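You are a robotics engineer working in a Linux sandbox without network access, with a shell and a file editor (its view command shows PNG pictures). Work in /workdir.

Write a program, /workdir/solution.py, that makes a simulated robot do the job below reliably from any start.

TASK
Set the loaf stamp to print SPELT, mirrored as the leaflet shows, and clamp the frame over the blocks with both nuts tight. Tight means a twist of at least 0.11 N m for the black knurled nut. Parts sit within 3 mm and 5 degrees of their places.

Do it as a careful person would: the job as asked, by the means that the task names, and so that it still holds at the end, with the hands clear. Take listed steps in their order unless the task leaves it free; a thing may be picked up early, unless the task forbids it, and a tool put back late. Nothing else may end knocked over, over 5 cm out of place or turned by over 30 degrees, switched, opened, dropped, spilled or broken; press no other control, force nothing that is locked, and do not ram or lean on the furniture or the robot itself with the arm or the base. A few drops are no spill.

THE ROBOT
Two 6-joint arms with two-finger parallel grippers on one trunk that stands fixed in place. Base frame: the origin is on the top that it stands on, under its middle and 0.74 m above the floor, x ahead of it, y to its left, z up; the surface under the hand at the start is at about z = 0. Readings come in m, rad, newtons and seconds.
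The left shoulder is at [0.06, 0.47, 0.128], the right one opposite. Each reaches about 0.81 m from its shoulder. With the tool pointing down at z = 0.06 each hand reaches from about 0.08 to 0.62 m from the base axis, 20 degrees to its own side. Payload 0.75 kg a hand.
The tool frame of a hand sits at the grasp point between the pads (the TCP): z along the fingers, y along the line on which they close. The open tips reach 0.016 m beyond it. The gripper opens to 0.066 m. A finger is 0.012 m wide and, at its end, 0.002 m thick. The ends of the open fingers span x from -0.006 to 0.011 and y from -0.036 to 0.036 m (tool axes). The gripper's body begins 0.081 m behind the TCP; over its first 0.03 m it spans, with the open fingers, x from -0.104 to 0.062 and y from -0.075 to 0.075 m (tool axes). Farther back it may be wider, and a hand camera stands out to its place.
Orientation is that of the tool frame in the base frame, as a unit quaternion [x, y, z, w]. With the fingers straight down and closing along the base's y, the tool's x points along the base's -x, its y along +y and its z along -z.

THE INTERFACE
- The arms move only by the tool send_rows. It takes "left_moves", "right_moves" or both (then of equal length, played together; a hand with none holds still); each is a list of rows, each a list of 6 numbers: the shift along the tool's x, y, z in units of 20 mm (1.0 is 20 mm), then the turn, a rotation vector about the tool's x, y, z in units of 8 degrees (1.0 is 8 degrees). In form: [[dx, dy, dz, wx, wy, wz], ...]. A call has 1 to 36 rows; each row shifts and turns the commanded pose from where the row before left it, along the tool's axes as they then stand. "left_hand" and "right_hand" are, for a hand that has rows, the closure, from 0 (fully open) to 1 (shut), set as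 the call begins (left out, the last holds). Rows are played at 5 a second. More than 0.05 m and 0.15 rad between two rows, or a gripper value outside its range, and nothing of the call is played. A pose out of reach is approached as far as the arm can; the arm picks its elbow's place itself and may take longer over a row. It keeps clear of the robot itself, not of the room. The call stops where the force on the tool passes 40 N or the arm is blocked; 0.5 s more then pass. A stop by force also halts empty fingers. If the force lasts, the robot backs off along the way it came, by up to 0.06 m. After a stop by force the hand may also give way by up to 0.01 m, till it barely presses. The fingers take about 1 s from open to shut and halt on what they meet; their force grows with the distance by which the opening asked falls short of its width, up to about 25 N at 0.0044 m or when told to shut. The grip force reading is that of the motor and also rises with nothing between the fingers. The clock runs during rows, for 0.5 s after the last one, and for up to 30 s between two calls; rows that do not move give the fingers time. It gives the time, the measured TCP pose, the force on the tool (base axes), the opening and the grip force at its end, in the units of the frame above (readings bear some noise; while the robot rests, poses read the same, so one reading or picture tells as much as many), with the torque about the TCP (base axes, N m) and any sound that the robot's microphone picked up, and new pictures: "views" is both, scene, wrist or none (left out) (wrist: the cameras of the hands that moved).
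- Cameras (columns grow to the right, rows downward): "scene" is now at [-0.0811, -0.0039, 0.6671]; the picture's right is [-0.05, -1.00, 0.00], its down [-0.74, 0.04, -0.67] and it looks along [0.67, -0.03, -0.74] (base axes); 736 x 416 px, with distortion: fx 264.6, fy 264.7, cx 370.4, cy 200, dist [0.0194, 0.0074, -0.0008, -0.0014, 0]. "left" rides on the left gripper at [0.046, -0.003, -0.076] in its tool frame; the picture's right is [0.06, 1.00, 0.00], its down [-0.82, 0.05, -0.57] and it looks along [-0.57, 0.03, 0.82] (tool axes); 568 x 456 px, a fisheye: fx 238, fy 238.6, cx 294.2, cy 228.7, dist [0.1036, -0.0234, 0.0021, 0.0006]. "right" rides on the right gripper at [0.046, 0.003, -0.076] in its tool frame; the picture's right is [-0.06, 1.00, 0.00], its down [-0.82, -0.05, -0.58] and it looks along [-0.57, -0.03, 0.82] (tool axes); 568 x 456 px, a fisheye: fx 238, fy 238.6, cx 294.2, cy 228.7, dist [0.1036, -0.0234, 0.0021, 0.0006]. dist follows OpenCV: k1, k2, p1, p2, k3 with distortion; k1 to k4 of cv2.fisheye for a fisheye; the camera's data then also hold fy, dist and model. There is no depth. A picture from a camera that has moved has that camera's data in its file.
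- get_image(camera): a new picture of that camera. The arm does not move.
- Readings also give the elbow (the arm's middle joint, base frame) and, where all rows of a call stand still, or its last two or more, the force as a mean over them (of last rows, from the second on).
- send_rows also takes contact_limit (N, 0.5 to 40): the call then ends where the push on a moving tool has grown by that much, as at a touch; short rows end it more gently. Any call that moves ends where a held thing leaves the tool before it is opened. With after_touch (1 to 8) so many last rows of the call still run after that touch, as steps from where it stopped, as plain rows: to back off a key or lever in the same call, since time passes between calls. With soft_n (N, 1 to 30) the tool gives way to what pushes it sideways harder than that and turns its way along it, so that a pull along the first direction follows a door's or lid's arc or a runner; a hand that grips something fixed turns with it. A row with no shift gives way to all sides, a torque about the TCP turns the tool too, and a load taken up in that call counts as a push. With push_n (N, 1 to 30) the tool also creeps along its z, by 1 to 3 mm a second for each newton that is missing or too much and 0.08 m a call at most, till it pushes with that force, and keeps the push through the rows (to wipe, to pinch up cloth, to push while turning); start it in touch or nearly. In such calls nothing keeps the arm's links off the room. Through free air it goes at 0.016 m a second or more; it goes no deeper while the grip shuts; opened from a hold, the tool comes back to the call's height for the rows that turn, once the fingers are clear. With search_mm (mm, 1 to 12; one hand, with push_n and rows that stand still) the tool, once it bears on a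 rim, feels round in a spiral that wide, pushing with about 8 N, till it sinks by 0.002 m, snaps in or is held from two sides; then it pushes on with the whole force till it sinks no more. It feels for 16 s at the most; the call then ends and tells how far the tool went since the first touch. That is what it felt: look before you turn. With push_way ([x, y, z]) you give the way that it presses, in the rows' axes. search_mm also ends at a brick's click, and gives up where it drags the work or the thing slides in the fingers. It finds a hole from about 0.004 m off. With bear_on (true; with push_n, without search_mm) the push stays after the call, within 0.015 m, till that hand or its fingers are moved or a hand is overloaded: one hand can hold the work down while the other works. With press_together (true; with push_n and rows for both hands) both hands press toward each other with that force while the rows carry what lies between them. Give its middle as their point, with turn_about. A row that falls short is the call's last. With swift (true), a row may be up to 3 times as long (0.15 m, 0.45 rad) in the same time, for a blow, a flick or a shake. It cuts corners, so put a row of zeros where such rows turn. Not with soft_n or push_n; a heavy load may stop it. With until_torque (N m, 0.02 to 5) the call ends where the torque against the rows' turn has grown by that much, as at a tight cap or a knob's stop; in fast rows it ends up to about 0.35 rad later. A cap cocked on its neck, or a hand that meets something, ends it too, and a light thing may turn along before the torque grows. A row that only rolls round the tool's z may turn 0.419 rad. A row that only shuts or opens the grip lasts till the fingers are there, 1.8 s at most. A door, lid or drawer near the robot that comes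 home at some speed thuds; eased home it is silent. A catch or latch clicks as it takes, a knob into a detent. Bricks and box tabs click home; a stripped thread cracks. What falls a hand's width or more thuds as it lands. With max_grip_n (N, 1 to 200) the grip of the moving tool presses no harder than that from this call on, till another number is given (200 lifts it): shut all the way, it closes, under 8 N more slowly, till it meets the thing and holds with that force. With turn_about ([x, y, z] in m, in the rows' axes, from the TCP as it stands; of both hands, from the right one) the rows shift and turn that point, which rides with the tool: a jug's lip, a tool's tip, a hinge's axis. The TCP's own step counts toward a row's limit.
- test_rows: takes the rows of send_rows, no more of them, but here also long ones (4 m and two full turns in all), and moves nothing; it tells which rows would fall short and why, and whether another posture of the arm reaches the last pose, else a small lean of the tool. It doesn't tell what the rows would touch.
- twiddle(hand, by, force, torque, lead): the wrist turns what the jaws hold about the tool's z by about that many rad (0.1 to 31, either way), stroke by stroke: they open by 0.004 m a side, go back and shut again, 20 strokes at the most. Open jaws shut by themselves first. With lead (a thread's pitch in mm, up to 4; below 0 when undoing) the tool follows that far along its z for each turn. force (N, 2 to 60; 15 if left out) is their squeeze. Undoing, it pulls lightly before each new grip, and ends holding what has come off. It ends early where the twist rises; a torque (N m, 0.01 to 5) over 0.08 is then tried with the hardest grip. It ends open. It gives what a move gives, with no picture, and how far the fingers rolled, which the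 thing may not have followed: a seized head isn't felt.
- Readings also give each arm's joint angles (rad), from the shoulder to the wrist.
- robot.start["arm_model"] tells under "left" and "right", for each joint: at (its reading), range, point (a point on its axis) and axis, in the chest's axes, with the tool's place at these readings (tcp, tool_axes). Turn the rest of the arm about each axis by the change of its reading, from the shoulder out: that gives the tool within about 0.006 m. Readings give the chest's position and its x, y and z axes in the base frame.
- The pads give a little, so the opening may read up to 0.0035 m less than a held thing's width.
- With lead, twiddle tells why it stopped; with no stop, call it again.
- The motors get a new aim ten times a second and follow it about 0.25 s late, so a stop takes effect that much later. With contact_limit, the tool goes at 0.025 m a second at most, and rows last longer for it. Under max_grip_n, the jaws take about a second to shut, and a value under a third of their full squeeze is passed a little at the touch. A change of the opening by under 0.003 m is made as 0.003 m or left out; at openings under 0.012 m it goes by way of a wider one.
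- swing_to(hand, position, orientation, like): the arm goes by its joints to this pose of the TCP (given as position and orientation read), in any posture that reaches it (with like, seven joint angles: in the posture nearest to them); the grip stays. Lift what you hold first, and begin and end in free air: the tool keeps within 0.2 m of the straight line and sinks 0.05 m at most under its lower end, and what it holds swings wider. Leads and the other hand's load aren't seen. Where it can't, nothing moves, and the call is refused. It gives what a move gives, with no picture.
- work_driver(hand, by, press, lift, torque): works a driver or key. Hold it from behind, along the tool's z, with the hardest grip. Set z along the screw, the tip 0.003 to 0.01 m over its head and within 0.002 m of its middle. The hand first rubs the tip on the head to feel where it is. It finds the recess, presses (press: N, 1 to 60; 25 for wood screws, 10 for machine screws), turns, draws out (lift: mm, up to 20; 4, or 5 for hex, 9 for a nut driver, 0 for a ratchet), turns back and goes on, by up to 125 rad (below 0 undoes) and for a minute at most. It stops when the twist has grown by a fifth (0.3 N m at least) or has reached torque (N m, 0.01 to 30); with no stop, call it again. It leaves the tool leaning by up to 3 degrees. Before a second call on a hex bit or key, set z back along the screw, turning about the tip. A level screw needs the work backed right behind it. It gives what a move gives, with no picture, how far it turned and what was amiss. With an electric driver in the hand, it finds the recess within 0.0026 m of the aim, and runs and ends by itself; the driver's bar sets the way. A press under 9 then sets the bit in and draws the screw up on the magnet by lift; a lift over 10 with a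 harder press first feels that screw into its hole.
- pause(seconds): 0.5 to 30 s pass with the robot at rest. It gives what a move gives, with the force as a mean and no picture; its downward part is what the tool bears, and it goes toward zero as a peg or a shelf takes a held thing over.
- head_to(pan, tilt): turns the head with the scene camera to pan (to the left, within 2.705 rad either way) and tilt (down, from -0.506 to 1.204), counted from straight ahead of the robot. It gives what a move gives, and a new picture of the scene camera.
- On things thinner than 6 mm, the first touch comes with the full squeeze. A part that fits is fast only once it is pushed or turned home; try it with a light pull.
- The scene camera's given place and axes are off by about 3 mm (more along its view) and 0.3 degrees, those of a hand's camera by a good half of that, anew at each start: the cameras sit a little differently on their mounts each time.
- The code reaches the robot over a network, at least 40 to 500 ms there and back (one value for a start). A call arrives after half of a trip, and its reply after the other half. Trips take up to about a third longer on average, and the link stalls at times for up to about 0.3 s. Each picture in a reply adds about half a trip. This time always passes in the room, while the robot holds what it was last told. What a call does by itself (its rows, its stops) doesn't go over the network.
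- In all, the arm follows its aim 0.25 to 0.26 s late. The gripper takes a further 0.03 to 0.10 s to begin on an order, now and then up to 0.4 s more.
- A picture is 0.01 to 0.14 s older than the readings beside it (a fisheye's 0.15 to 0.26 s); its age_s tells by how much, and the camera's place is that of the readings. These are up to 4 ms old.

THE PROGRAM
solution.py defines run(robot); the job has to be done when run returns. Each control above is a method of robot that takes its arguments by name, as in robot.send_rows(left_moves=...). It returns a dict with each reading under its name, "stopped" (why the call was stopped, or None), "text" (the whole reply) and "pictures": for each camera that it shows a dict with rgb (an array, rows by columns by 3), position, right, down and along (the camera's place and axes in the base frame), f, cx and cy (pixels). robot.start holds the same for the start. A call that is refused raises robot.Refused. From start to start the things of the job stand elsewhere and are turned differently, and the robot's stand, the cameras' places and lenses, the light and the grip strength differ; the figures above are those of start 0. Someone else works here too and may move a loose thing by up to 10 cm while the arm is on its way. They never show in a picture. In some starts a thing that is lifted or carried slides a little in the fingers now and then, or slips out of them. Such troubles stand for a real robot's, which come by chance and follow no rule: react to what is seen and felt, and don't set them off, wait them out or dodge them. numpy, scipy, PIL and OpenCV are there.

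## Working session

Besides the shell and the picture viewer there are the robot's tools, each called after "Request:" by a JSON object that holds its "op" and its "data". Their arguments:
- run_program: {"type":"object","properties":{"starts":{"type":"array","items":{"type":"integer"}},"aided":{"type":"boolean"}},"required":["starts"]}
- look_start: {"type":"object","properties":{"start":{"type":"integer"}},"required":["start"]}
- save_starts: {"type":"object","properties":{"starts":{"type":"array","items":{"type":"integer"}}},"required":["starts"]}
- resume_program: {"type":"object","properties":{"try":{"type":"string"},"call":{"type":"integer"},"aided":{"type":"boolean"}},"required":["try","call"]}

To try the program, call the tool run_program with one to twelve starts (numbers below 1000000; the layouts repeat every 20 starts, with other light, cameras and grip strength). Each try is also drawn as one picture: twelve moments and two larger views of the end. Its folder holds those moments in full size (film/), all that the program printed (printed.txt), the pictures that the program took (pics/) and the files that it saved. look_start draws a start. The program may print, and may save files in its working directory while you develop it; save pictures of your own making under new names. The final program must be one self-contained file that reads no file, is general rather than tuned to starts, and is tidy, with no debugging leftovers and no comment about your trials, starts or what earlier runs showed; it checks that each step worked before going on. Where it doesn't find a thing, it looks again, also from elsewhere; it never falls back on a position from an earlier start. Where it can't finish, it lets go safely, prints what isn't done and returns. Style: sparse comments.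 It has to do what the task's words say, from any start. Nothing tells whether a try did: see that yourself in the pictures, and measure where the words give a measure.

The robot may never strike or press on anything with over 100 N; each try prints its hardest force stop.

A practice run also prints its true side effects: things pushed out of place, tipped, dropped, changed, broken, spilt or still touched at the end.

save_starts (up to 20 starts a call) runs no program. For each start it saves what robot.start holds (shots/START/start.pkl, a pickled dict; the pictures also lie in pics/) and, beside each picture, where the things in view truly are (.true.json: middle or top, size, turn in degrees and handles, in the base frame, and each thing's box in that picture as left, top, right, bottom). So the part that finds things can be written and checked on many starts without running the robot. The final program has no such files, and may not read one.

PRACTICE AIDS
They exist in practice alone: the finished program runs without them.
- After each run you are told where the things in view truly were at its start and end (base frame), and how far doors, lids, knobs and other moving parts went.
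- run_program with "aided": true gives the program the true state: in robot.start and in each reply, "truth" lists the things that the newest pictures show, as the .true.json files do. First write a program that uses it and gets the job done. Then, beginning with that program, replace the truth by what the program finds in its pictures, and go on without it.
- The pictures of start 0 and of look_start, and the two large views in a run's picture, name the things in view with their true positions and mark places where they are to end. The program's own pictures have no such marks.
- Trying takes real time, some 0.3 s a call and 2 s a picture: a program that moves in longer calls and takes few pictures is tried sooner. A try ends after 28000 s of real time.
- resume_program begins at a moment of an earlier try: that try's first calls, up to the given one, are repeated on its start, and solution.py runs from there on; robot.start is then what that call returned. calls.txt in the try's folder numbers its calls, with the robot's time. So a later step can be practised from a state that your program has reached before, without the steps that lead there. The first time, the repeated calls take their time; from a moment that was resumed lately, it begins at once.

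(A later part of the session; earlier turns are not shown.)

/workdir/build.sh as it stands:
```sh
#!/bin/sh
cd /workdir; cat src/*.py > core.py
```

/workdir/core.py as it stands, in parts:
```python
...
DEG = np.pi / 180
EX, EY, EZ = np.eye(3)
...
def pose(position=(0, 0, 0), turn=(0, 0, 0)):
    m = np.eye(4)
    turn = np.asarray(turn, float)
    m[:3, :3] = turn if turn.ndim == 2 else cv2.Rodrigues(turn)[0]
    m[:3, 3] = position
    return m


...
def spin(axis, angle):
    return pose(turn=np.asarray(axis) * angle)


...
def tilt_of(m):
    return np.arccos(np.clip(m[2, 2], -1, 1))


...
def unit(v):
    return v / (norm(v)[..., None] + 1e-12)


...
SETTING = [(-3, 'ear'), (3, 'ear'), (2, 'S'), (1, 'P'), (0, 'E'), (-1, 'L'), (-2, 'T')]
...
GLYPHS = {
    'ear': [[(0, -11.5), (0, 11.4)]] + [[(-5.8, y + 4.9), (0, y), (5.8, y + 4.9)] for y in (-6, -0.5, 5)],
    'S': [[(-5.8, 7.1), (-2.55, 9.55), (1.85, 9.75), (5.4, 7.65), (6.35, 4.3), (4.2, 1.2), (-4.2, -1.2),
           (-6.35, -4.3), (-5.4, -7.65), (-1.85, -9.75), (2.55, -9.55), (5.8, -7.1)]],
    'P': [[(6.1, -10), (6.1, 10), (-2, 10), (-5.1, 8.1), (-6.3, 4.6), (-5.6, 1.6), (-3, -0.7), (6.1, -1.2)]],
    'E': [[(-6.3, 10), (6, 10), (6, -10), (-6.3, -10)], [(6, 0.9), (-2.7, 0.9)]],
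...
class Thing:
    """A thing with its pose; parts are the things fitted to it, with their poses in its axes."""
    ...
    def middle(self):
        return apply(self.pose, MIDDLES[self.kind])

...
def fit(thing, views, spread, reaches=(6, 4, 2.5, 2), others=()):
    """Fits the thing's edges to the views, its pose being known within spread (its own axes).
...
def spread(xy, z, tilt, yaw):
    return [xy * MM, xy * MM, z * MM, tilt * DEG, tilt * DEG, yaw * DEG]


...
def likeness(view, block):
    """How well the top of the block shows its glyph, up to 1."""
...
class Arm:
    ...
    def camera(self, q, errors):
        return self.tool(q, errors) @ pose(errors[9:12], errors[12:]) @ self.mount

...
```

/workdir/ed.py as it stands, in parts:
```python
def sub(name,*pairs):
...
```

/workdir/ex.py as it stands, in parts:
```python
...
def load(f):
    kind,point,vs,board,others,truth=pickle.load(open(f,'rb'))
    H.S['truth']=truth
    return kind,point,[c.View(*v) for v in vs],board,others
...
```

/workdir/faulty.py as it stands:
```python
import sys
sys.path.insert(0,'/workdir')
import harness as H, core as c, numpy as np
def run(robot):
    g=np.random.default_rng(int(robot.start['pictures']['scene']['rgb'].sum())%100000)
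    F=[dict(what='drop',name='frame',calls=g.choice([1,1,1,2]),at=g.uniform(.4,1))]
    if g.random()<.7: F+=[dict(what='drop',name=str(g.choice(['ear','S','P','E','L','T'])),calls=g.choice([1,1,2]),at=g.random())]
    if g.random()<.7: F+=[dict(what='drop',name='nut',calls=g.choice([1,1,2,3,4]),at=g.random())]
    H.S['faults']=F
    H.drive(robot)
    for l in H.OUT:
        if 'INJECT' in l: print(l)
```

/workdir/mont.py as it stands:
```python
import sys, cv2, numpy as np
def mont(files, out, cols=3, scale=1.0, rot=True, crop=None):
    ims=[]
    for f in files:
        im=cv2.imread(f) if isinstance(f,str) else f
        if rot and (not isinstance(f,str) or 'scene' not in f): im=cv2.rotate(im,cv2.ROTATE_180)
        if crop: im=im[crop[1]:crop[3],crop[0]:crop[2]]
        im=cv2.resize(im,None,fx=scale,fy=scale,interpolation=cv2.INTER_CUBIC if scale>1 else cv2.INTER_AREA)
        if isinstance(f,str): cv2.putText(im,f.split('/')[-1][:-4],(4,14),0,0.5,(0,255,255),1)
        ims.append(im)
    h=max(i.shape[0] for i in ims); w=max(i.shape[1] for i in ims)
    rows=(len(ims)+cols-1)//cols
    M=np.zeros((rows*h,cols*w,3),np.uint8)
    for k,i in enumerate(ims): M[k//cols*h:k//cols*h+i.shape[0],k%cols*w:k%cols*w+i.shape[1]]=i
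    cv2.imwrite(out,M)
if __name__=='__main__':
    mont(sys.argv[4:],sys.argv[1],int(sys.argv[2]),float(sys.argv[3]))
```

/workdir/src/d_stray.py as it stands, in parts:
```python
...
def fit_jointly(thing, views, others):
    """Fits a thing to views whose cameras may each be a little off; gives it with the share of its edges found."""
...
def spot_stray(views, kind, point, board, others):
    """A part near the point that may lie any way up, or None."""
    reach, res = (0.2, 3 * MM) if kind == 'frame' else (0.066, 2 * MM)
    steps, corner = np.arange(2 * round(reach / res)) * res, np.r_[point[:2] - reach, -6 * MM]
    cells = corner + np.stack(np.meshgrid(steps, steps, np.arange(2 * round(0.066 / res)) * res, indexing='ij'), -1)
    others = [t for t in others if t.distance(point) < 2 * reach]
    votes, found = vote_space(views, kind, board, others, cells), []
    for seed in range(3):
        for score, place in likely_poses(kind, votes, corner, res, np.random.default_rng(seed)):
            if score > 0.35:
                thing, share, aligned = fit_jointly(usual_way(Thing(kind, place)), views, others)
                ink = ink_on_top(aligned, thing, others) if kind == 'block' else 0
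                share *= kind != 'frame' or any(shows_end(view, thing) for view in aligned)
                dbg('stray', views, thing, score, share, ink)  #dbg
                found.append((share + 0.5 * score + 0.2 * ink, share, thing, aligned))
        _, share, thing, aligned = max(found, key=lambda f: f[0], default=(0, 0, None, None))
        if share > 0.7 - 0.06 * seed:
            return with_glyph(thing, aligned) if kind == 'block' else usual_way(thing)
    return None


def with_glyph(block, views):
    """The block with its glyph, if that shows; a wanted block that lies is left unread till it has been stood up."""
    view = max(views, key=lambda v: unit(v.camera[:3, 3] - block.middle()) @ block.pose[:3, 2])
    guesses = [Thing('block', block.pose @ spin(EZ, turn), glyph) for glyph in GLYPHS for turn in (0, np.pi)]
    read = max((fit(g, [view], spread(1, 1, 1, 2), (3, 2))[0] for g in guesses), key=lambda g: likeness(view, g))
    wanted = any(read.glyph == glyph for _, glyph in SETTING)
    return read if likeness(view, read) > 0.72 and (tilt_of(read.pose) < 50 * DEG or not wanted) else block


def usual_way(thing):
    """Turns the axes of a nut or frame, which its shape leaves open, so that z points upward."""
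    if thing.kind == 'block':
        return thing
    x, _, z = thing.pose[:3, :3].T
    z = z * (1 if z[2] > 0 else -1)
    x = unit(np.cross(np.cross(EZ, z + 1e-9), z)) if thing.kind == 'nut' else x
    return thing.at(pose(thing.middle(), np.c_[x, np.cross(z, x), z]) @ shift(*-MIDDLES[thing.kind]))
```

View /workdir/runs/031_start0/film.png

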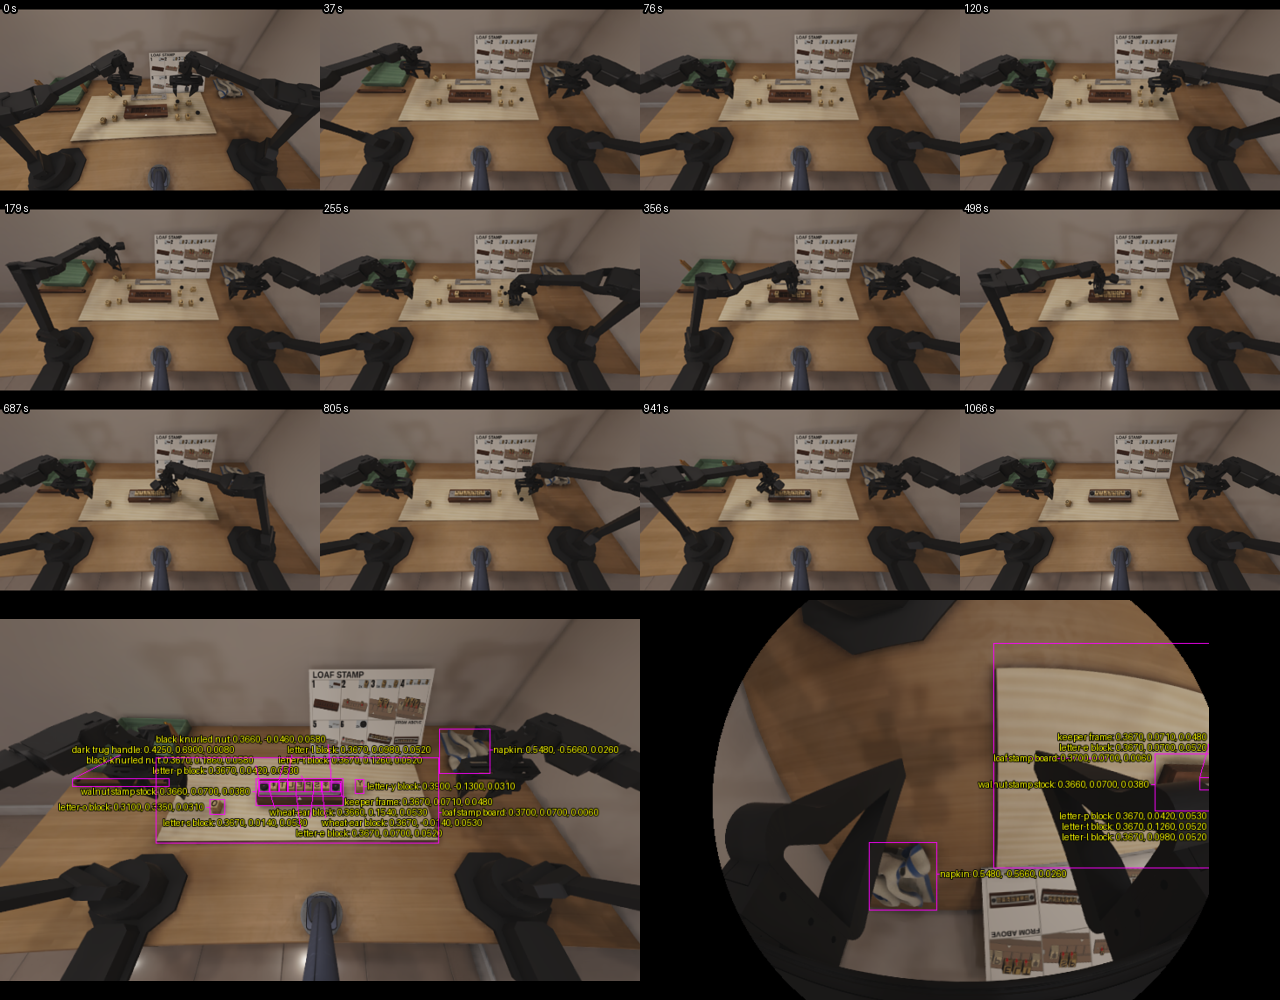

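```bash
cd /workdir && cp -r src src_v2c && cp solution.py good_v2.py && cp faulty.py solution.py
```

```text
(no output)
```

Request:
{"op": "run_program", "data": {"starts": [7,6,12,13,18,2], "aided": true}}

```text
start 7: the program ran to its end; ended at 1399 s after 422 calls; force stops 0; side effects: none; picture: runs/032_start7/film.png
truly, at the start (base frame, m): walnut stamp stock middle [0.365, 0.07, 0.038], turned -90.0 degrees; letter-p block middle [0.31, 0.27, 0.031], turned -90.0 degrees; wheat-ear block middle [0.435, 0.246, 0.031], turned -168.0 degrees; letter-t block middle [0.509, 0.287, 0.03], turned 122.0 degrees; letter-l block middle [0.31, -0.13, 0.03], turned -88.0 degrees; wheat-ear block middle [0.329, -0.198, 0.031], turned -169.0 degrees; letter-s block middle [0.443, -0.189, 0.031], turned -27.0 degrees; letter-e block middle [0.483, 0.381, 0.03], turned -140.0 degrees; keeper frame middle [0.485, 0.04, 0.016], turned -90.0 degrees; black knurled nut middle [0.385, -0.277, 0.019], turned 148.0 degrees; black knurled nut middle [0.44, -0.292, 0.019], turned 97.0 degrees; letter-y block middle [0.39, -0.13, 0.031], turned -94.0 degrees; loaf stamp board middle [0.37, 0.07, 0.006], turned -90.0 degrees; letter-o block middle [0.31, 0.335, 0.031], turned -93.0 degrees; loaf stamp leaflet middle [0.648, -0.171, 0.133], turned -90.0 degrees
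truly, at the end (base frame, m): walnut stamp stock middle [0.366, 0.07, 0.038], turned -90.0 degrees; letter-p block middle [0.366, 0.042, 0.053], turned -90.0 degrees; wheat-ear block middle [0.367, 0.154, 0.053], turned -90.0 degrees; letter-t block middle [0.367, 0.125, 0.052], turned -90.0 degrees; letter-l block middle [0.367, 0.097, 0.052], turned -90.0 degrees; wheat-ear block middle [0.366, -0.015, 0.053], turned -90.0 degrees; letter-s block middle [0.366, 0.014, 0.053], turned 90.0 degrees; letter-e block middle [0.366, 0.07, 0.052], turned -90.0 degrees; keeper frame middle [0.367, 0.07, 0.048], turned -90.0 degrees; black knurled nut middle [0.366, -0.046, 0.058], turned 130.0 degrees; black knurled nut middle [0.367, 0.186, 0.058], turned 78.0 degrees; letter-o block middle [0.31, 0.335, 0.031], turned -93.0 degrees; letter-y block middle [0.39, -0.131, 0.031], turned -95.0 degrees; loaf stamp board middle [0.37, 0.07, 0.006], turned -90.0 degrees; napkin middle [0.548, -0.566, 0.026], its own corners [[0.475, -0.494, 0.001], [0.531, -0.617, 0.001], [0.5, -0.658, 0.01], [0.69, -0.5, 0.003]], 23% lying open; dark trug handle middle [0.425, 0.69, 0.008], turned -90.0 degrees
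the right arm stopped: injected drop
the block slipped from the fingers
the left arm stopped: injected drop
the frame slipped from the fingers
The stamp is set and clamped.
calls 418 t 1398.4 cpu 198 10:29 9:45 8:56 7:109 6:121 5:132 4:153 3:166 2:224 1:313 0:417
[62] INJECT drop S row 8 of 19 [0.3903, -0.0543, 0.1221] [([0.468, -0.098, 0.034], 174.0, 79)]
[178] INJECT drop frame row 10 of 16 [0.3638, 0.077, 0.1034] [([0.358, 0.069, 0.064], -91.0, 38)]

start 6: the program ran to its end; ended at 1129 s after 411 calls; force stops 0; side effects: none; picture: runs/032_start6/film.png
truly, at the start (base frame, m): walnut stamp stock middle [0.365, 0.07, 0.038], turned -90.0 degrees; letter-p block middle [0.31, 0.27, 0.031], turned -90.0 degrees; wheat-ear block middle [0.474, 0.215, 0.031], turned 45.0 degrees; letter-t block middle [0.523, 0.341, 0.03], turned -166.0 degrees; letter-l block middle [0.31, -0.13, 0.03], turned -88.0 degrees; wheat-ear block middle [0.323, -0.261, 0.031], turned -143.0 degrees; letter-s block middle [0.368, -0.204, 0.031], turned -132.0 degrees; letter-e block middle [0.527, 0.219, 0.03], turned 177.0 degrees; keeper frame middle [0.485, 0.04, 0.016], turned -90.0 degrees; black knurled nut middle [0.411, -0.299, 0.019], turned -116.0 degrees; black knurled nut middle [0.508, -0.173, 0.019], turned 171.0 degrees; letter-y block middle [0.39, -0.13, 0.031], turned -94.0 degrees; loaf stamp board middle [0.37, 0.07, 0.006], turned -90.0 degrees; letter-o block middle [0.31, 0.335, 0.031], turned -93.0 degrees; loaf stamp leaflet middle [0.645, -0.17, 0.133], turned -90.0 degrees
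truly, at the end (base frame, m): walnut stamp stock middle [0.366, 0.071, 0.038], turned -90.0 degrees; letter-p block middle [0.366, 0.044, 0.053], turned -90.0 degrees; wheat-ear block middle [0.366, 0.155, 0.053], turned -90.0 degrees; letter-t block middle [0.366, 0.127, 0.052], turned -90.0 degrees; letter-l block middle [0.366, 0.099, 0.052], turned -90.0 degrees; wheat-ear block middle [0.366, -0.012, 0.053], turned -90.0 degrees; letter-s block middle [0.366, 0.016, 0.053], turned -90.0 degrees; letter-e block middle [0.366, 0.071, 0.052], turned -90.0 degrees; keeper frame middle [0.366, 0.072, 0.048], turned -90.0 degrees; black knurled nut middle [0.366, 0.187, 0.058], turned -112.0 degrees; black knurled nut middle [0.365, -0.045, 0.058], turned 144.0 degrees; letter-o block middle [0.31, 0.335, 0.031], turned -93.0 degrees; letter-y block middle [0.39, -0.13, 0.031], turned -94.0 degrees; loaf stamp board middle [0.37, 0.07, 0.006], turned -90.0 degrees; napkin middle [0.548, -0.566, 0.026], its own corners [[0.475, -0.494, 0.001], [0.531, -0.617, 0.001], [0.5, -0.658, 0.01], [0.69, -0.5, 0.003]], 23% lying open; dark trug handle middle [0.425, 0.69, 0.008], turned -90.0 degrees
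the left arm stopped: injected drop
the block slipped from the fingers
the left arm stopped: injected drop
the frame slipped from the fingers
the right arm stopped: injected drop
the nut slipped from the fingers
The stamp is set and clamped.
calls 405 t 1129.3 cpu 105 10:29 9:42 8:53 7:66 6:82 5:94 4:124 3:150 2:185 1:291 0:404
[129] INJECT drop T row 16 of 21 [0.3611, 0.1178, 0.1105] [([0.367, 0.128, 0.059], -90.0, 21)]
[159] INJECT drop frame row 11 of 16 [0.3597, 0.0652, 0.1089] [([0.364, 0.07, 0.065], -90.0, 17)]
[191] INJECT drop nut row 9 of 16 [0.3833, -0.061, 0.1158] [([0.365, 0.07, 0.038], -90.0, 0), ([0.411, -0.299, 0.019], -116.0, 0), ([0.424, -0.099, 0.019], 163.0, 0)]

start 12: the program ran to its end; ended at 1311 s after 480 calls; force stops 0; side effects: none; picture: runs/032_start12/film.png
truly, at the start (base frame, m): walnut stamp stock middle [0.379, 0.1, 0.038], turned 92.0 degrees; letter-p block middle [0.31, 0.27, 0.031], turned -90.0 degrees; wheat-ear block middle [0.464, 0.389, 0.031], turned 38.0 degrees; letter-t block middle [0.511, 0.22, 0.03], turned -1.0 degrees; letter-l block middle [0.306, -0.094, 0.03], turned 0.0 degrees; wheat-ear block middle [0.329, -0.274, 0.031], turned -127.0 degrees; letter-s block middle [0.5, -0.139, 0.031], turned 115.0 degrees; letter-e block middle [0.347, 0.419, 0.03], turned -157.0 degrees; keeper frame middle [0.485, 0.04, 0.016], turned -90.0 degrees; black knurled nut middle [0.436, -0.28, 0.019], turned -91.0 degrees; black knurled nut middle [0.496, -0.263, 0.019], turned -72.0 degrees; letter-y block middle [0.39, -0.13, 0.031], turned -94.0 degrees; letter-o block middle [0.31, 0.335, 0.031], turned -93.0 degrees; loaf stamp board middle [0.37, 0.07, 0.006], turned -90.0 degrees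; loaf stamp leaflet middle [0.645, -0.17, 0.133], turned -90.0 degrees
truly, at the end (base frame, m): walnut stamp stock middle [0.379, 0.102, 0.038], turned 92.0 degrees; letter-p block middle [0.378, 0.129, 0.053], turned 92.0 degrees; wheat-ear block middle [0.376, 0.185, 0.053], turned 92.0 degrees; letter-t block middle [0.381, 0.045, 0.052], turned 92.0 degrees; letter-l block middle [0.38, 0.074, 0.052], turned 92.0 degrees; wheat-ear block middle [0.382, 0.018, 0.053], turned 92.0 degrees; letter-s block middle [0.377, 0.157, 0.053], turned -88.0 degrees; letter-e block middle [0.379, 0.102, 0.052], turned 92.0 degrees; keeper frame middle [0.379, 0.101, 0.048], turned -88.0 degrees; black knurled nut middle [0.383, -0.014, 0.058], turned -108.0 degrees; black knurled nut middle [0.375, 0.217, 0.058], turned -100.0 degrees; letter-o block middle [0.31, 0.335, 0.031], turned -93.0 degrees; letter-y block middle [0.39, -0.13, 0.031], turned -94.0 degrees; loaf stamp board middle [0.37, 0.07, 0.006], turned -90.0 degrees; napkin middle [0.548, -0.566, 0.026], its own corners [[0.475, -0.494, 0.001], [0.531, -0.617, 0.001], [0.5, -0.658, 0.01], [0.69, -0.5, 0.003]], 23% lying open; dark trug handle middle [0.425, 0.69, 0.008], turned -90.0 degrees
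the block is not where it was
the left arm stopped: injected drop
the block slipped from the fingers
the left arm stopped: injected drop
the frame slipped from the fingers
the right arm stopped: injected drop
the nut slipped from the fingers
the fingers missed the nut
The stamp is set and clamped.
calls 474 t 1311.1 cpu 136 10:29 9:45 8:58 7:86 6:98 5:126 4:158 3:172 2:209 1:325 0:473
[104] INJECT drop E row 3 of 8 [0.3827, 0.104, 0.1053] [([0.374, 0.103, 0.06], 92.0, 23)]
[180] INJECT drop frame row 8 of 16 [0.3784, 0.1067, 0.1165] [([0.399, 0.095, 0.064], -91.0, 39)]
[215] INJECT drop nut row 15 of 25 [0.2503, -0.0059, 0.1252] [([0.378, 0.1, 0.038], 92.0, 0), ([0.436, -0.28, 0.019], -91.0, 0), ([0.29, -0.049, 0.019], -83.0, 0)]

start 13: the program ran to its end; ended at 1735 s after 441 calls; force stops 0; side effects: none; picture: runs/032_start13/film.png
truly, at the start (base frame, m): walnut stamp stock middle [0.365, 0.07, 0.038], turned -90.0 degrees; letter-p block middle [0.323, 0.247, 0.031], turned -121.0 degrees; wheat-ear block middle [0.399, 0.397, 0.031], turned -12.0 degrees; letter-t block middle [0.466, 0.386, 0.03], turned 88.0 degrees; letter-l block middle [0.31, -0.142, 0.03], turned -132.0 degrees; wheat-ear block middle [0.31, -0.195, 0.031], turned 88.0 degrees; letter-s block middle [0.355, -0.271, 0.031], turned -39.0 degrees; letter-e block middle [0.432, 0.333, 0.03], turned -116.0 degrees; keeper frame middle [0.485, 0.04, 0.016], turned -90.0 degrees; black knurled nut middle [0.419, -0.301, 0.019], turned 141.0 degrees; black knurled nut middle [0.463, -0.128, 0.019], turned -60.0 degrees; loaf stamp board middle [0.37, 0.07, 0.006], turned -90.0 degrees; letter-y block middle [0.39, -0.13, 0.031], turned -94.0 degrees; letter-o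 block middle [0.31, 0.335, 0.031], turned -93.0 degrees; loaf stamp leaflet middle [0.645, -0.17, 0.133], turned -90.0 degrees
truly, at the end (base frame, m): walnut stamp stock middle [0.365, 0.07, 0.038], turned -90.0 degrees; letter-p block middle [0.364, 0.042, 0.058], turned -90.0 degrees; wheat-ear block middle [0.365, 0.154, 0.053], turned -90.0 degrees; letter-t block middle [0.466, 0.386, 0.03], turned 88.0 degrees; letter-l block middle [0.31, -0.142, 0.03], turned -132.0 degrees; wheat-ear block middle [0.365, -0.014, 0.053], turned -90.0 degrees; letter-s block middle [0.365, 0.014, 0.053], turned -90.0 degrees; letter-e block middle [0.432, 0.333, 0.03], turned -116.0 degrees; keeper frame middle [0.485, 0.04, 0.016], turned -90.0 degrees; black knurled nut middle [0.419, -0.301, 0.019], turned 141.0 degrees; black knurled nut middle [0.463, -0.128, 0.019], turned -60.0 degrees; letter-o block middle [0.31, 0.335, 0.031], turned -93.0 degrees; letter-y block middle [0.39, -0.13, 0.031], turned -94.0 degrees; loaf stamp board middle [0.37, 0.07, 0.006], turned -90.0 degrees; napkin middle [0.548, -0.566, 0.026], its own corners [[0.475, -0.494, 0.001], [0.531, -0.617, 0.001], [0.5, -0.658, 0.01], [0.69, -0.5, 0.003]], 23% lying open; dark trug handle middle [0.425, 0.69, 0.008], turned -90.0 degrees
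the left arm stopped: injected drop
the block slipped from the fingers
the P block is not in sight
the P block is not in sight
the P block is not in sight
the P block is not in sight
the P block is not in sight
the P block is not in sight
the P block is not in sight
the P block is not in sight
the P block is not in sight
Not done: the P block in pocket 5, the E block in pocket 4, the L block in pocket 3, the T block in pocket 2, the frame, the first nut, the second nut
calls 439 t 1735.1 cpu 336 10:29 9:41 8:58 7:69
[75] INJECT drop P row 12 of 17 [0.3612, 0.0396, 0.107] [([0.364, 0.042, 0.058], -90.0, 19)]

start 18: the program ran to its end; ended at 1064 s after 398 calls; force stops 0; side effects: none; picture: runs/032_start18/film.png
truly, at the start (base frame, m): walnut stamp stock middle [0.348, 0.153, 0.038], turned 92.0 degrees; letter-p block middle [0.31, 0.32, 0.031], turned -90.0 degrees; wheat-ear block middle [0.443, 0.371, 0.031], turned 20.0 degrees; letter-t block middle [0.481, 0.434, 0.03], turned -19.0 degrees; letter-l block middle [0.31, -0.08, 0.03], turned -88.0 degrees; wheat-ear block middle [0.324, -0.147, 0.031], turned 94.0 degrees; letter-s block middle [0.434, -0.251, 0.031], turned -168.0 degrees; letter-e block middle [0.506, 0.303, 0.03], turned 139.0 degrees; keeper frame middle [0.485, 0.09, 0.016], turned -90.0 degrees; black knurled nut middle [0.477, -0.134, 0.019], turned -163.0 degrees; black knurled nut middle [0.365, -0.021, 0.019], turned -122.0 degrees; letter-y block middle [0.39, -0.08, 0.031], turned -94.0 degrees; letter-o block middle [0.31, 0.385, 0.031], turned -93.0 degrees; loaf stamp board middle [0.37, 0.12, 0.006], turned -90.0 degrees; loaf stamp leaflet middle [0.645, -0.12, 0.133], turned -90.0 degrees
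truly, at the end (base frame, m): walnut stamp stock middle [0.349, 0.153, 0.038], turned 92.0 degrees; letter-p block middle [0.348, 0.181, 0.053], turned 92.0 degrees; wheat-ear block middle [0.346, 0.237, 0.053], turned 91.0 degrees; letter-t block middle [0.35, 0.097, 0.052], turned 92.0 degrees; letter-l block middle [0.349, 0.125, 0.052], turned 92.0 degrees; wheat-ear block middle [0.351, 0.07, 0.053], turned 92.0 degrees; letter-s block middle [0.347, 0.209, 0.053], turned 91.0 degrees; letter-e block middle [0.349, 0.153, 0.052], turned 91.0 degrees; keeper frame middle [0.348, 0.154, 0.048], turned -88.0 degrees; black knurled nut middle [0.352, 0.037, 0.058], turned 178.0 degrees; black knurled nut middle [0.346, 0.269, 0.058], turned -152.0 degrees; letter-o block middle [0.31, 0.385, 0.031], turned -93.0 degrees; loaf stamp board middle [0.37, 0.12, 0.006], turned -90.0 degrees; letter-y block middle [0.39, -0.08, 0.031], turned -94.0 degrees; napkin middle [0.548, -0.516, 0.026], its own corners [[0.475, -0.444, 0.001], [0.531, -0.568, 0.001], [0.5, -0.609, 0.01], [0.69, -0.45, 0.003]], 23% lying open; dark trug handle middle [0.425, 0.74, 0.008], turned -90.0 degrees
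the left arm stopped: injected drop
the block slipped from the fingers
the left arm stopped: injected drop
the frame slipped from the fingers
the right arm stopped: injected drop
The stamp is set and clamped.
calls 392 t 1063.7 cpu 71 10:30 9:40 8:62 7:87 6:98 5:111 4:124 3:143 2:176 1:279 0:391
[130] INJECT drop T row 9 of 25 [0.4203, 0.2741, 0.1203] [([0.437, 0.32, 0.03], 20.0, 0)]
[151] INJECT drop frame row 6 of 17 [0.4141, 0.1256, 0.1224] [([0.46, 0.101, 0.016], -90.0, 0)]
[185] INJECT drop nut row 1 of 7 [0.2502, 0.012, 0.0325] [([0.348, 0.153, 0.038], 92.0, 0), ([0.477, -0.134, 0.019], -163.0, 0), ([0.255, 0.002, 0.019], -122.0, 0)]

start 2: the program ran to its end; ended at 1112 s after 396 calls; force stops 0; side effects: none; picture: runs/032_start2/film.png
truly, at the start (base frame, m): walnut stamp stock middle [0.365, 0.07, 0.038], turned -90.0 degrees; letter-p block middle [0.31, 0.27, 0.031], turned -90.0 degrees; wheat-ear block middle [0.516, 0.365, 0.031], turned -67.0 degrees; letter-t block middle [0.442, 0.352, 0.03], turned -73.0 degrees; letter-l block middle [0.31, -0.13, 0.03], turned -88.0 degrees; wheat-ear block middle [0.309, -0.284, 0.031], turned 131.0 degrees; letter-s block middle [0.402, -0.256, 0.031], turned 96.0 degrees; letter-e block middle [0.353, 0.414, 0.03], turned 174.0 degrees; keeper frame middle [0.479, 0.092, 0.016], turned -103.0 degrees; black knurled nut middle [0.439, -0.079, 0.019], turned 12.0 degrees; black knurled nut middle [0.417, -0.191, 0.019], turned 134.0 degrees; letter-y block middle [0.39, -0.13, 0.031], turned -94.0 degrees; loaf stamp board middle [0.37, 0.07, 0.006], turned -90.0 degrees; letter-o block middle [0.31, 0.335, 0.031], turned -93.0 degrees; loaf stamp leaflet middle [0.645,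 -0.17, 0.133], turned -90.0 degrees
truly, at the end (base frame, m): walnut stamp stock middle [0.365, 0.069, 0.038], turned -90.0 degrees; letter-p block middle [0.364, 0.042, 0.053], turned -90.0 degrees; wheat-ear block middle [0.365, 0.153, 0.053], turned -90.0 degrees; letter-t block middle [0.365, 0.125, 0.052], turned -90.0 degrees; letter-l block middle [0.365, 0.097, 0.052], turned -90.0 degrees; wheat-ear block middle [0.364, -0.014, 0.053], turned -90.0 degrees; letter-s block middle [0.364, 0.014, 0.053], turned 90.0 degrees; letter-e block middle [0.365, 0.069, 0.052], turned -90.0 degrees; keeper frame middle [0.364, 0.069, 0.048], turned -90.0 degrees; black knurled nut middle [0.364, -0.047, 0.058], turned -71.0 degrees; black knurled nut middle [0.366, 0.185, 0.058], turned 116.0 degrees; letter-o block middle [0.31, 0.335, 0.031], turned -93.0 degrees; letter-y block middle [0.39, -0.13, 0.031], turned -94.0 degrees; loaf stamp board middle [0.37, 0.07, 0.006], turned -90.0 degrees; napkin middle [0.548, -0.566, 0.026], its own corners [[0.475, -0.494, 0.001], [0.531, -0.618, 0.001], [0.5, -0.659, 0.01], [0.69, -0.5, 0.003]], 23% lying open; dark trug handle middle [0.425, 0.69, 0.008], turned -90.0 degrees
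the left arm stopped: injected drop
the block slipped from the fingers
the left arm stopped: injected drop
the frame slipped from the fingers
The stamp is set and clamped.
calls 392 t 1112.2 cpu 68 10:28 9:37 8:49 7:64 6:87 5:99 4:122 3:134 2:174 1:276 0:391
[70] INJECT drop P row 2 of 18 [0.3086, 0.2692, 0.119] [([0.308, 0.271, 0.031], -89.0, 0)]
[146] INJECT drop frame row 6 of 15 [0.3912, 0.0742, 0.1204] [([0.461, 0.076, 0.016], -91.0, 180)]
```

```bash
cd /workdir && sed -n '/INJECT/,$p' runs/032_start13/log.txt | cut -c1-200 | head -70; ls runs/032_start13/ex; cat ex.py exall.sh
```

```text
[75] INJECT drop P row 12 of 17 [0.3612, 0.0396, 0.107] [([0.364, 0.042, 0.058], -90.0, 19)]
[75] PRINT the left arm stopped: injected drop
[75] PRINT the block slipped from the fingers
[77] spots []
[81]   EXAMINED block [365.  40.  65.] 4 None
[99] spots []
[129] spots [(0.4, array([156., 352.,  30.]))]
[132]   EXAMINED block [156. 352.  30.] 3 None
[132] PRINT the P block is not in sight
[147] spots []
[169] spots [(0.4, array([160., 354.,  30.]))]
[172]   EXAMINED block [160. 354.  30.] 3 None
[172] PRINT the P block is not in sight
[186] spots []
[208] spots []
[208] PRINT the P block is not in sight
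[222] spots []
[244] spots []
[244] PRINT the P block is not in sight
[259] spots []
[281] spots [(0.37, array([158., 353.,  30.]))]
[284]   EXAMINED block [158. 353.  30.] 3 None
[284] PRINT the P block is not in sight
[298] spots []
[320] spots [(0.5, array([162., 358.,  30.]))]
[323]   EXAMINED block [162. 358.  30.] 3 None
[323] PRINT the P block is not in sight
[337] spots []
[359] spots []
[359] PRINT the P block is not in sight
[374] spots []
[396] spots [(0.36, array([163., 367.,  30.]))]
[399]   EXAMINED block [163. 367.  30.] 3 None
[399] PRINT the P block is not in sight
[413] spots []
[435] spots [(0.5, array([160., 358.,  30.]))]
[438]   EXAMINED block [160. 358.  30.] 3 None
[438] PRINT the P block is not in sight
[439] PRINT Not done: the P block in pocket 5, the E block in pocket 4, the L block in pocket 3, the T block in pocket 2, the frame, the first nut, the second nut
029.pkl
081.pkl
132.pkl
172.pkl
284.pkl
323.pkl
399.pkl
438.pkl
import sys,pickle,glob,cv2,numpy as np,time,re
import harness as H, core as c
from mont import mont
def load(f):
    kind,point,vs,board,others,truth=pickle.load(open(f,'rb'))
    H.S['truth']=truth
    return kind,point,[c.View(*v) for v in vs],board,others
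def show(fs,out='/tmp/m.png',scale=.62,things=None):
    ims=[]
    for k,f in enumerate(fs):
        kind,point,views,board,others=load(f)
        row=[v.picture['rgb'][...,::-1].copy() for v in views]; blank=[row[0]*0]*(4-len(row))
        for im,v in zip(row,views):
            if things and things[k]:
                t=things[k]; e=t.edges(c.apply(c.inv(t.pose),v.camera[:3,3]),False)
                for p in v.project(c.apply(t.pose,e[:,:3])): cv2.circle(im,(int(p[0]),int(p[1])),1,(0,255,0),-1)
        ims+=row+blank+[cv2.applyColorMap(np.uint8((c.colour_votes(v,kind,board)+1)*127),cv2.COLORMAP_JET) for v in views]+blank
    mont(ims,out,4,scale)
def judge(t,stock):
    T=[x for nm,l in H.S['truth'].items() if t.kind in nm for x in l]
    off=stock.pose[:3,3]-H.S['truth']['walnut stamp stock'][0]['centre']; off[2]=0
    m=c.apply(t.pose,c.EZ*{'block':.0187,'nut':.0065,'frame':.004}[t.kind])-off
    x=min(T,key=lambda x:np.linalg.norm(x['centre']-m)); tl=c.tilt_of(t.pose)/c.DEG; xt=x['tilt'] if t.kind=='block' else min(x['tilt'],180-x['tilt'])
    d=(m-x['centre'])*1e3; yw=(c.yaw_of(t.pose)/c.DEG-x['yaw']+90)%180-90
    y2=(np.degrees(np.arctan2(t.pose[1,0],t.pose[0,0]))-x['yaw']+90)%180-90
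    ok=c.norm(d)<6 and abs(tl-xt)<7 and (t.kind=='nut' or xt>60 and abs(t.pose[2,0])>.7 or abs(y2)<7)
    return ok,'%s d%s yaw %.0f tilt %.0f/%s'%(x['name'][:9],d.round(),y2,tl,xt)
def test(f,n=4):
    kind,point,views,board,others=load(f); t0=time.time(); hyp=[]
    stock=[o for o in others if o.kind=='stock'][0]
    c.dbg=lambda w,views,t,*a:hyp.append((t,a))
    t=c.spot_stray(views,kind,point,board,others)
    J=[judge(h[0],stock) for h in hyp]; good=[i for i,j in enumerate(J) if j[0]]
    r=judge(t,stock) if t else (False,'None')
    a=[h[1] for h in hyp if t and c.norm(h[0].middle()-t.middle())<1e-9]
    out=['%s %s %d %.0fs %s %s %s %s | true at %s %s'%(re.sub(r'runs/0|start|/ex|\.pkl','',f),kind,len(views),time.time()-t0,'OK ' if r[0] else 'BAD',t and t.glyph,r[1],' '.join('%.2f'%x for x in a[0]) if a else '',good[:3],' '.join('%.2f'%x for x in hyp[good[0]][1]) if good and not r[0] else '')]
    for h,j in list(zip(hyp,J))[:n]: out.append('    '+' '.join('%.2f'%x for x in h[1])+' '+str(j))
    return '\n'.join(out),t
def _t(a): return test(*a)
if __name__=='__main__':
    if sys.argv[1]=='show': show(sys.argv[2:])
    else:
        from multiprocessing import Pool
        cv2.setNumThreads(0)
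        with Pool(2) as p: R=p.map(_t,[(f,int(sys.argv[1])) for f in sys.argv[2:]],1)
        print('\n'.join(r[0] for r in R))
        if len(R)<=2: show(sys.argv[2:],things=[r[1] for r in R])
#!/bin/bash
cd /workdir; ./build.sh; export OMP_NUM_THREADS=1 OPENBLAS_NUM_THREADS=1
python3 ex.py 0 $(ls runs/025_*/ex/*.pkl | grep -v 17/ex/144) runs/024_start0/ex/164.pkl runs/024_start11/ex/{127,154,275,288}.pkl runs/024_start15/ex/224.pkl runs/024_start13/ex/026.pkl > /tmp/exall.txt; grep -c ' OK ' /tmp/exall.txt; grep BAD /tmp/exall.txt
```

```bash
cd /workdir && export OMP_NUM_THREADS=1 && python3 ex.py 12 runs/032_start13/ex/081.pkl
```

```text
32_13/081 block 4 25s BAD None None  | true at [] 
    0.70 0.55 0.41 (np.False_, 'letter-p  d[ 1. -0.  4.] yaw -2 tilt 9/19')
    0.69 0.38 -0.89 (np.False_, 'letter-p  d[ 1. -6.  0.] yaw 34 tilt 97/19')
    0.66 0.46 -0.83 (np.False_, 'letter-p  d[ 0. -2.  3.] yaw 1 tilt 101/19')
    0.65 0.40 -0.88 (np.False_, 'letter-p  d[ 2. -8. -1.] yaw -67 tilt 89/19')
    0.64 0.41 0.33 (np.False_, 'letter-p  d[-1. -4.  5.] yaw 1 tilt 17/19')
    0.61 0.40 -0.61 (np.False_, 'letter-p  d[ 3. -1.  6.] yaw -0 tilt 88/19')
    0.60 0.36 -0.86 (np.False_, 'letter-p  d[ 2. -2.  0.] yaw 52 tilt 91/19')
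    0.60 0.46 -0.84 (np.False_, 'letter-p  d[ 4. -1.  3.] yaw -7 tilt 108/19')
    0.60 0.43 -0.76 (np.False_, 'letter-p  d[-0. -8.  3.] yaw -13 tilt 74/19')
    0.59 0.43 -0.87 (np.False_, 'letter-p  d[-1. -4.  3.] yaw 81 tilt 93/19')
    0.59 0.38 -0.57 (np.False_, 'letter-p  d[ 0.  6. -1.] yaw -28 tilt 94/19')
    0.58 0.44 -0.67 (np.False_, 'letter-p  d[-2. -1.  4.] yaw 3 tilt 95/19')
```

View /tmp/m.png

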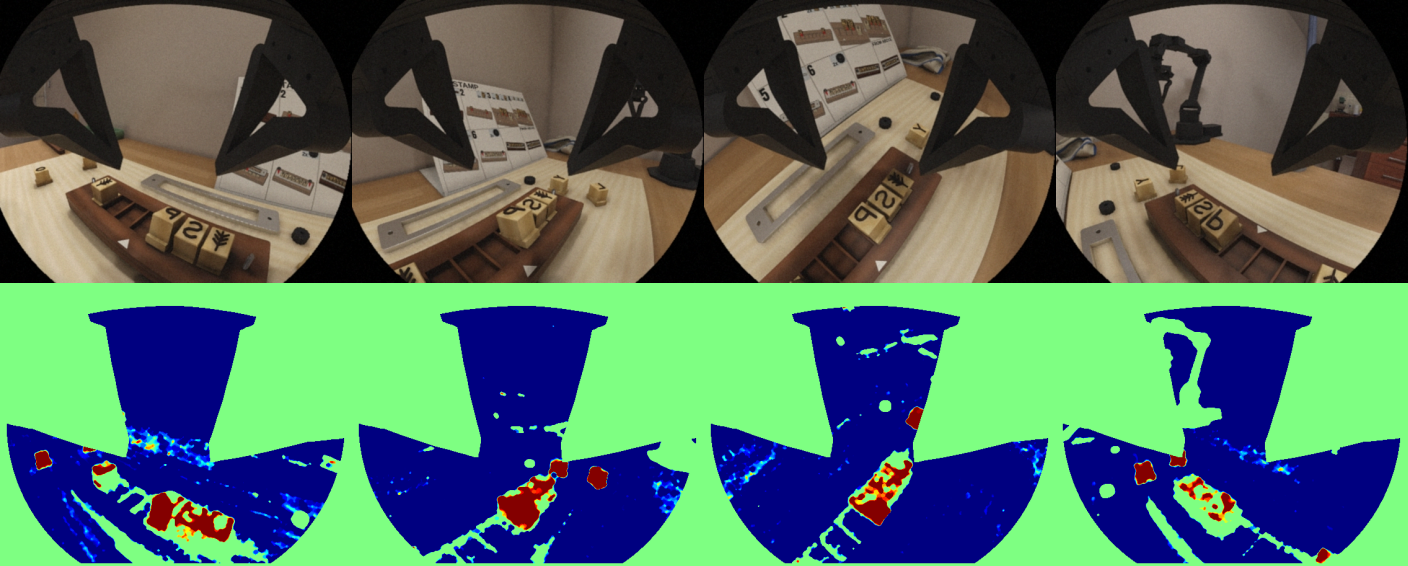

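```bash
cd /workdir && python3 - <<'E'
from ed import sub
sub('d_stray.py',
"""        _, share, thing, aligned = max(found, key=lambda f: f[0], default=(0, 0, None, None))
        if share > 0.7 - 0.06 * seed:
            return with_glyph(thing, aligned) if kind == 'block' else usual_way(thing)
    return None
""",
"""        _, share, thing, aligned = max(found, key=lambda f: f[0], default=(0, 0, None, None))
        read = kind == 'block' and found and with_glyph(thing, aligned, others)
        if read or share > 0.7 - 0.06 * seed:
            return read or usual_way(thing)
    return None
""",
("def with_glyph(block, views):","def usual_way(thing):"),
'''def with_glyph(block, views, others):
    """The block with its glyph, or None; a wanted block that lies is left unread till it has been stood up."""
    def facing(view):
        return unit(view.camera[:3, 3] - block.middle()) @ block.pose[:3, 2]

    view = max(views, key=facing)
    guesses = [Thing('block', block.pose @ spin(EZ, turn), glyph) for glyph in GLYPHS for turn in (0, np.pi)]
    read = max((fit(g, [view], spread(2, 1, 2, 4), (6, 4, 2))[0] for g in guesses), key=lambda g: likeness(view, g))
    if likeness(view, read) < 0.72 or tilt_of(read.pose) > 50 * DEG and read.glyph in dict(SETTING).values():
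        return None
    return fit_jointly(read, views, others)[0]


''')
E
./build.sh; export OMP_NUM_THREADS=1 OPENBLAS_NUM_THREADS=1; python3 ex.py 0 runs/032_start13/ex/081.pkl; python3 - <<'E'
import glob,pickle
fs=[f for f in sorted(glob.glob('/workdir/runs/0[23][0-9]_*/ex/*.pkl')) if f[14:17]>='026']
import sys; sys.path.insert(0,'/workdir')
import harness
print(len(fs))
out=[f for f in fs if pickle.load(open(f,'rb'))[0]!='frame']
open('/tmp/nb.txt','w').write('\n'.join(x[9:] for x in out)); print(len(out))
E
./exall.sh; python3 ex.py 0 $(cat /tmp/nb.txt) | cut -c1-150
```

```text
32_13/081 block 4 25s BAD None None  | true at [] 
153
81
45
25_16/083 block 4 20s BAD None None  | true at [28, 106] 0.74 0.27 0.18
25_19/056 block 4 19s BAD None None  | true at [] 
Still running in the background as job /tmp/bash_jobs.1000/7a1017b51bbb (pid 7660).
```

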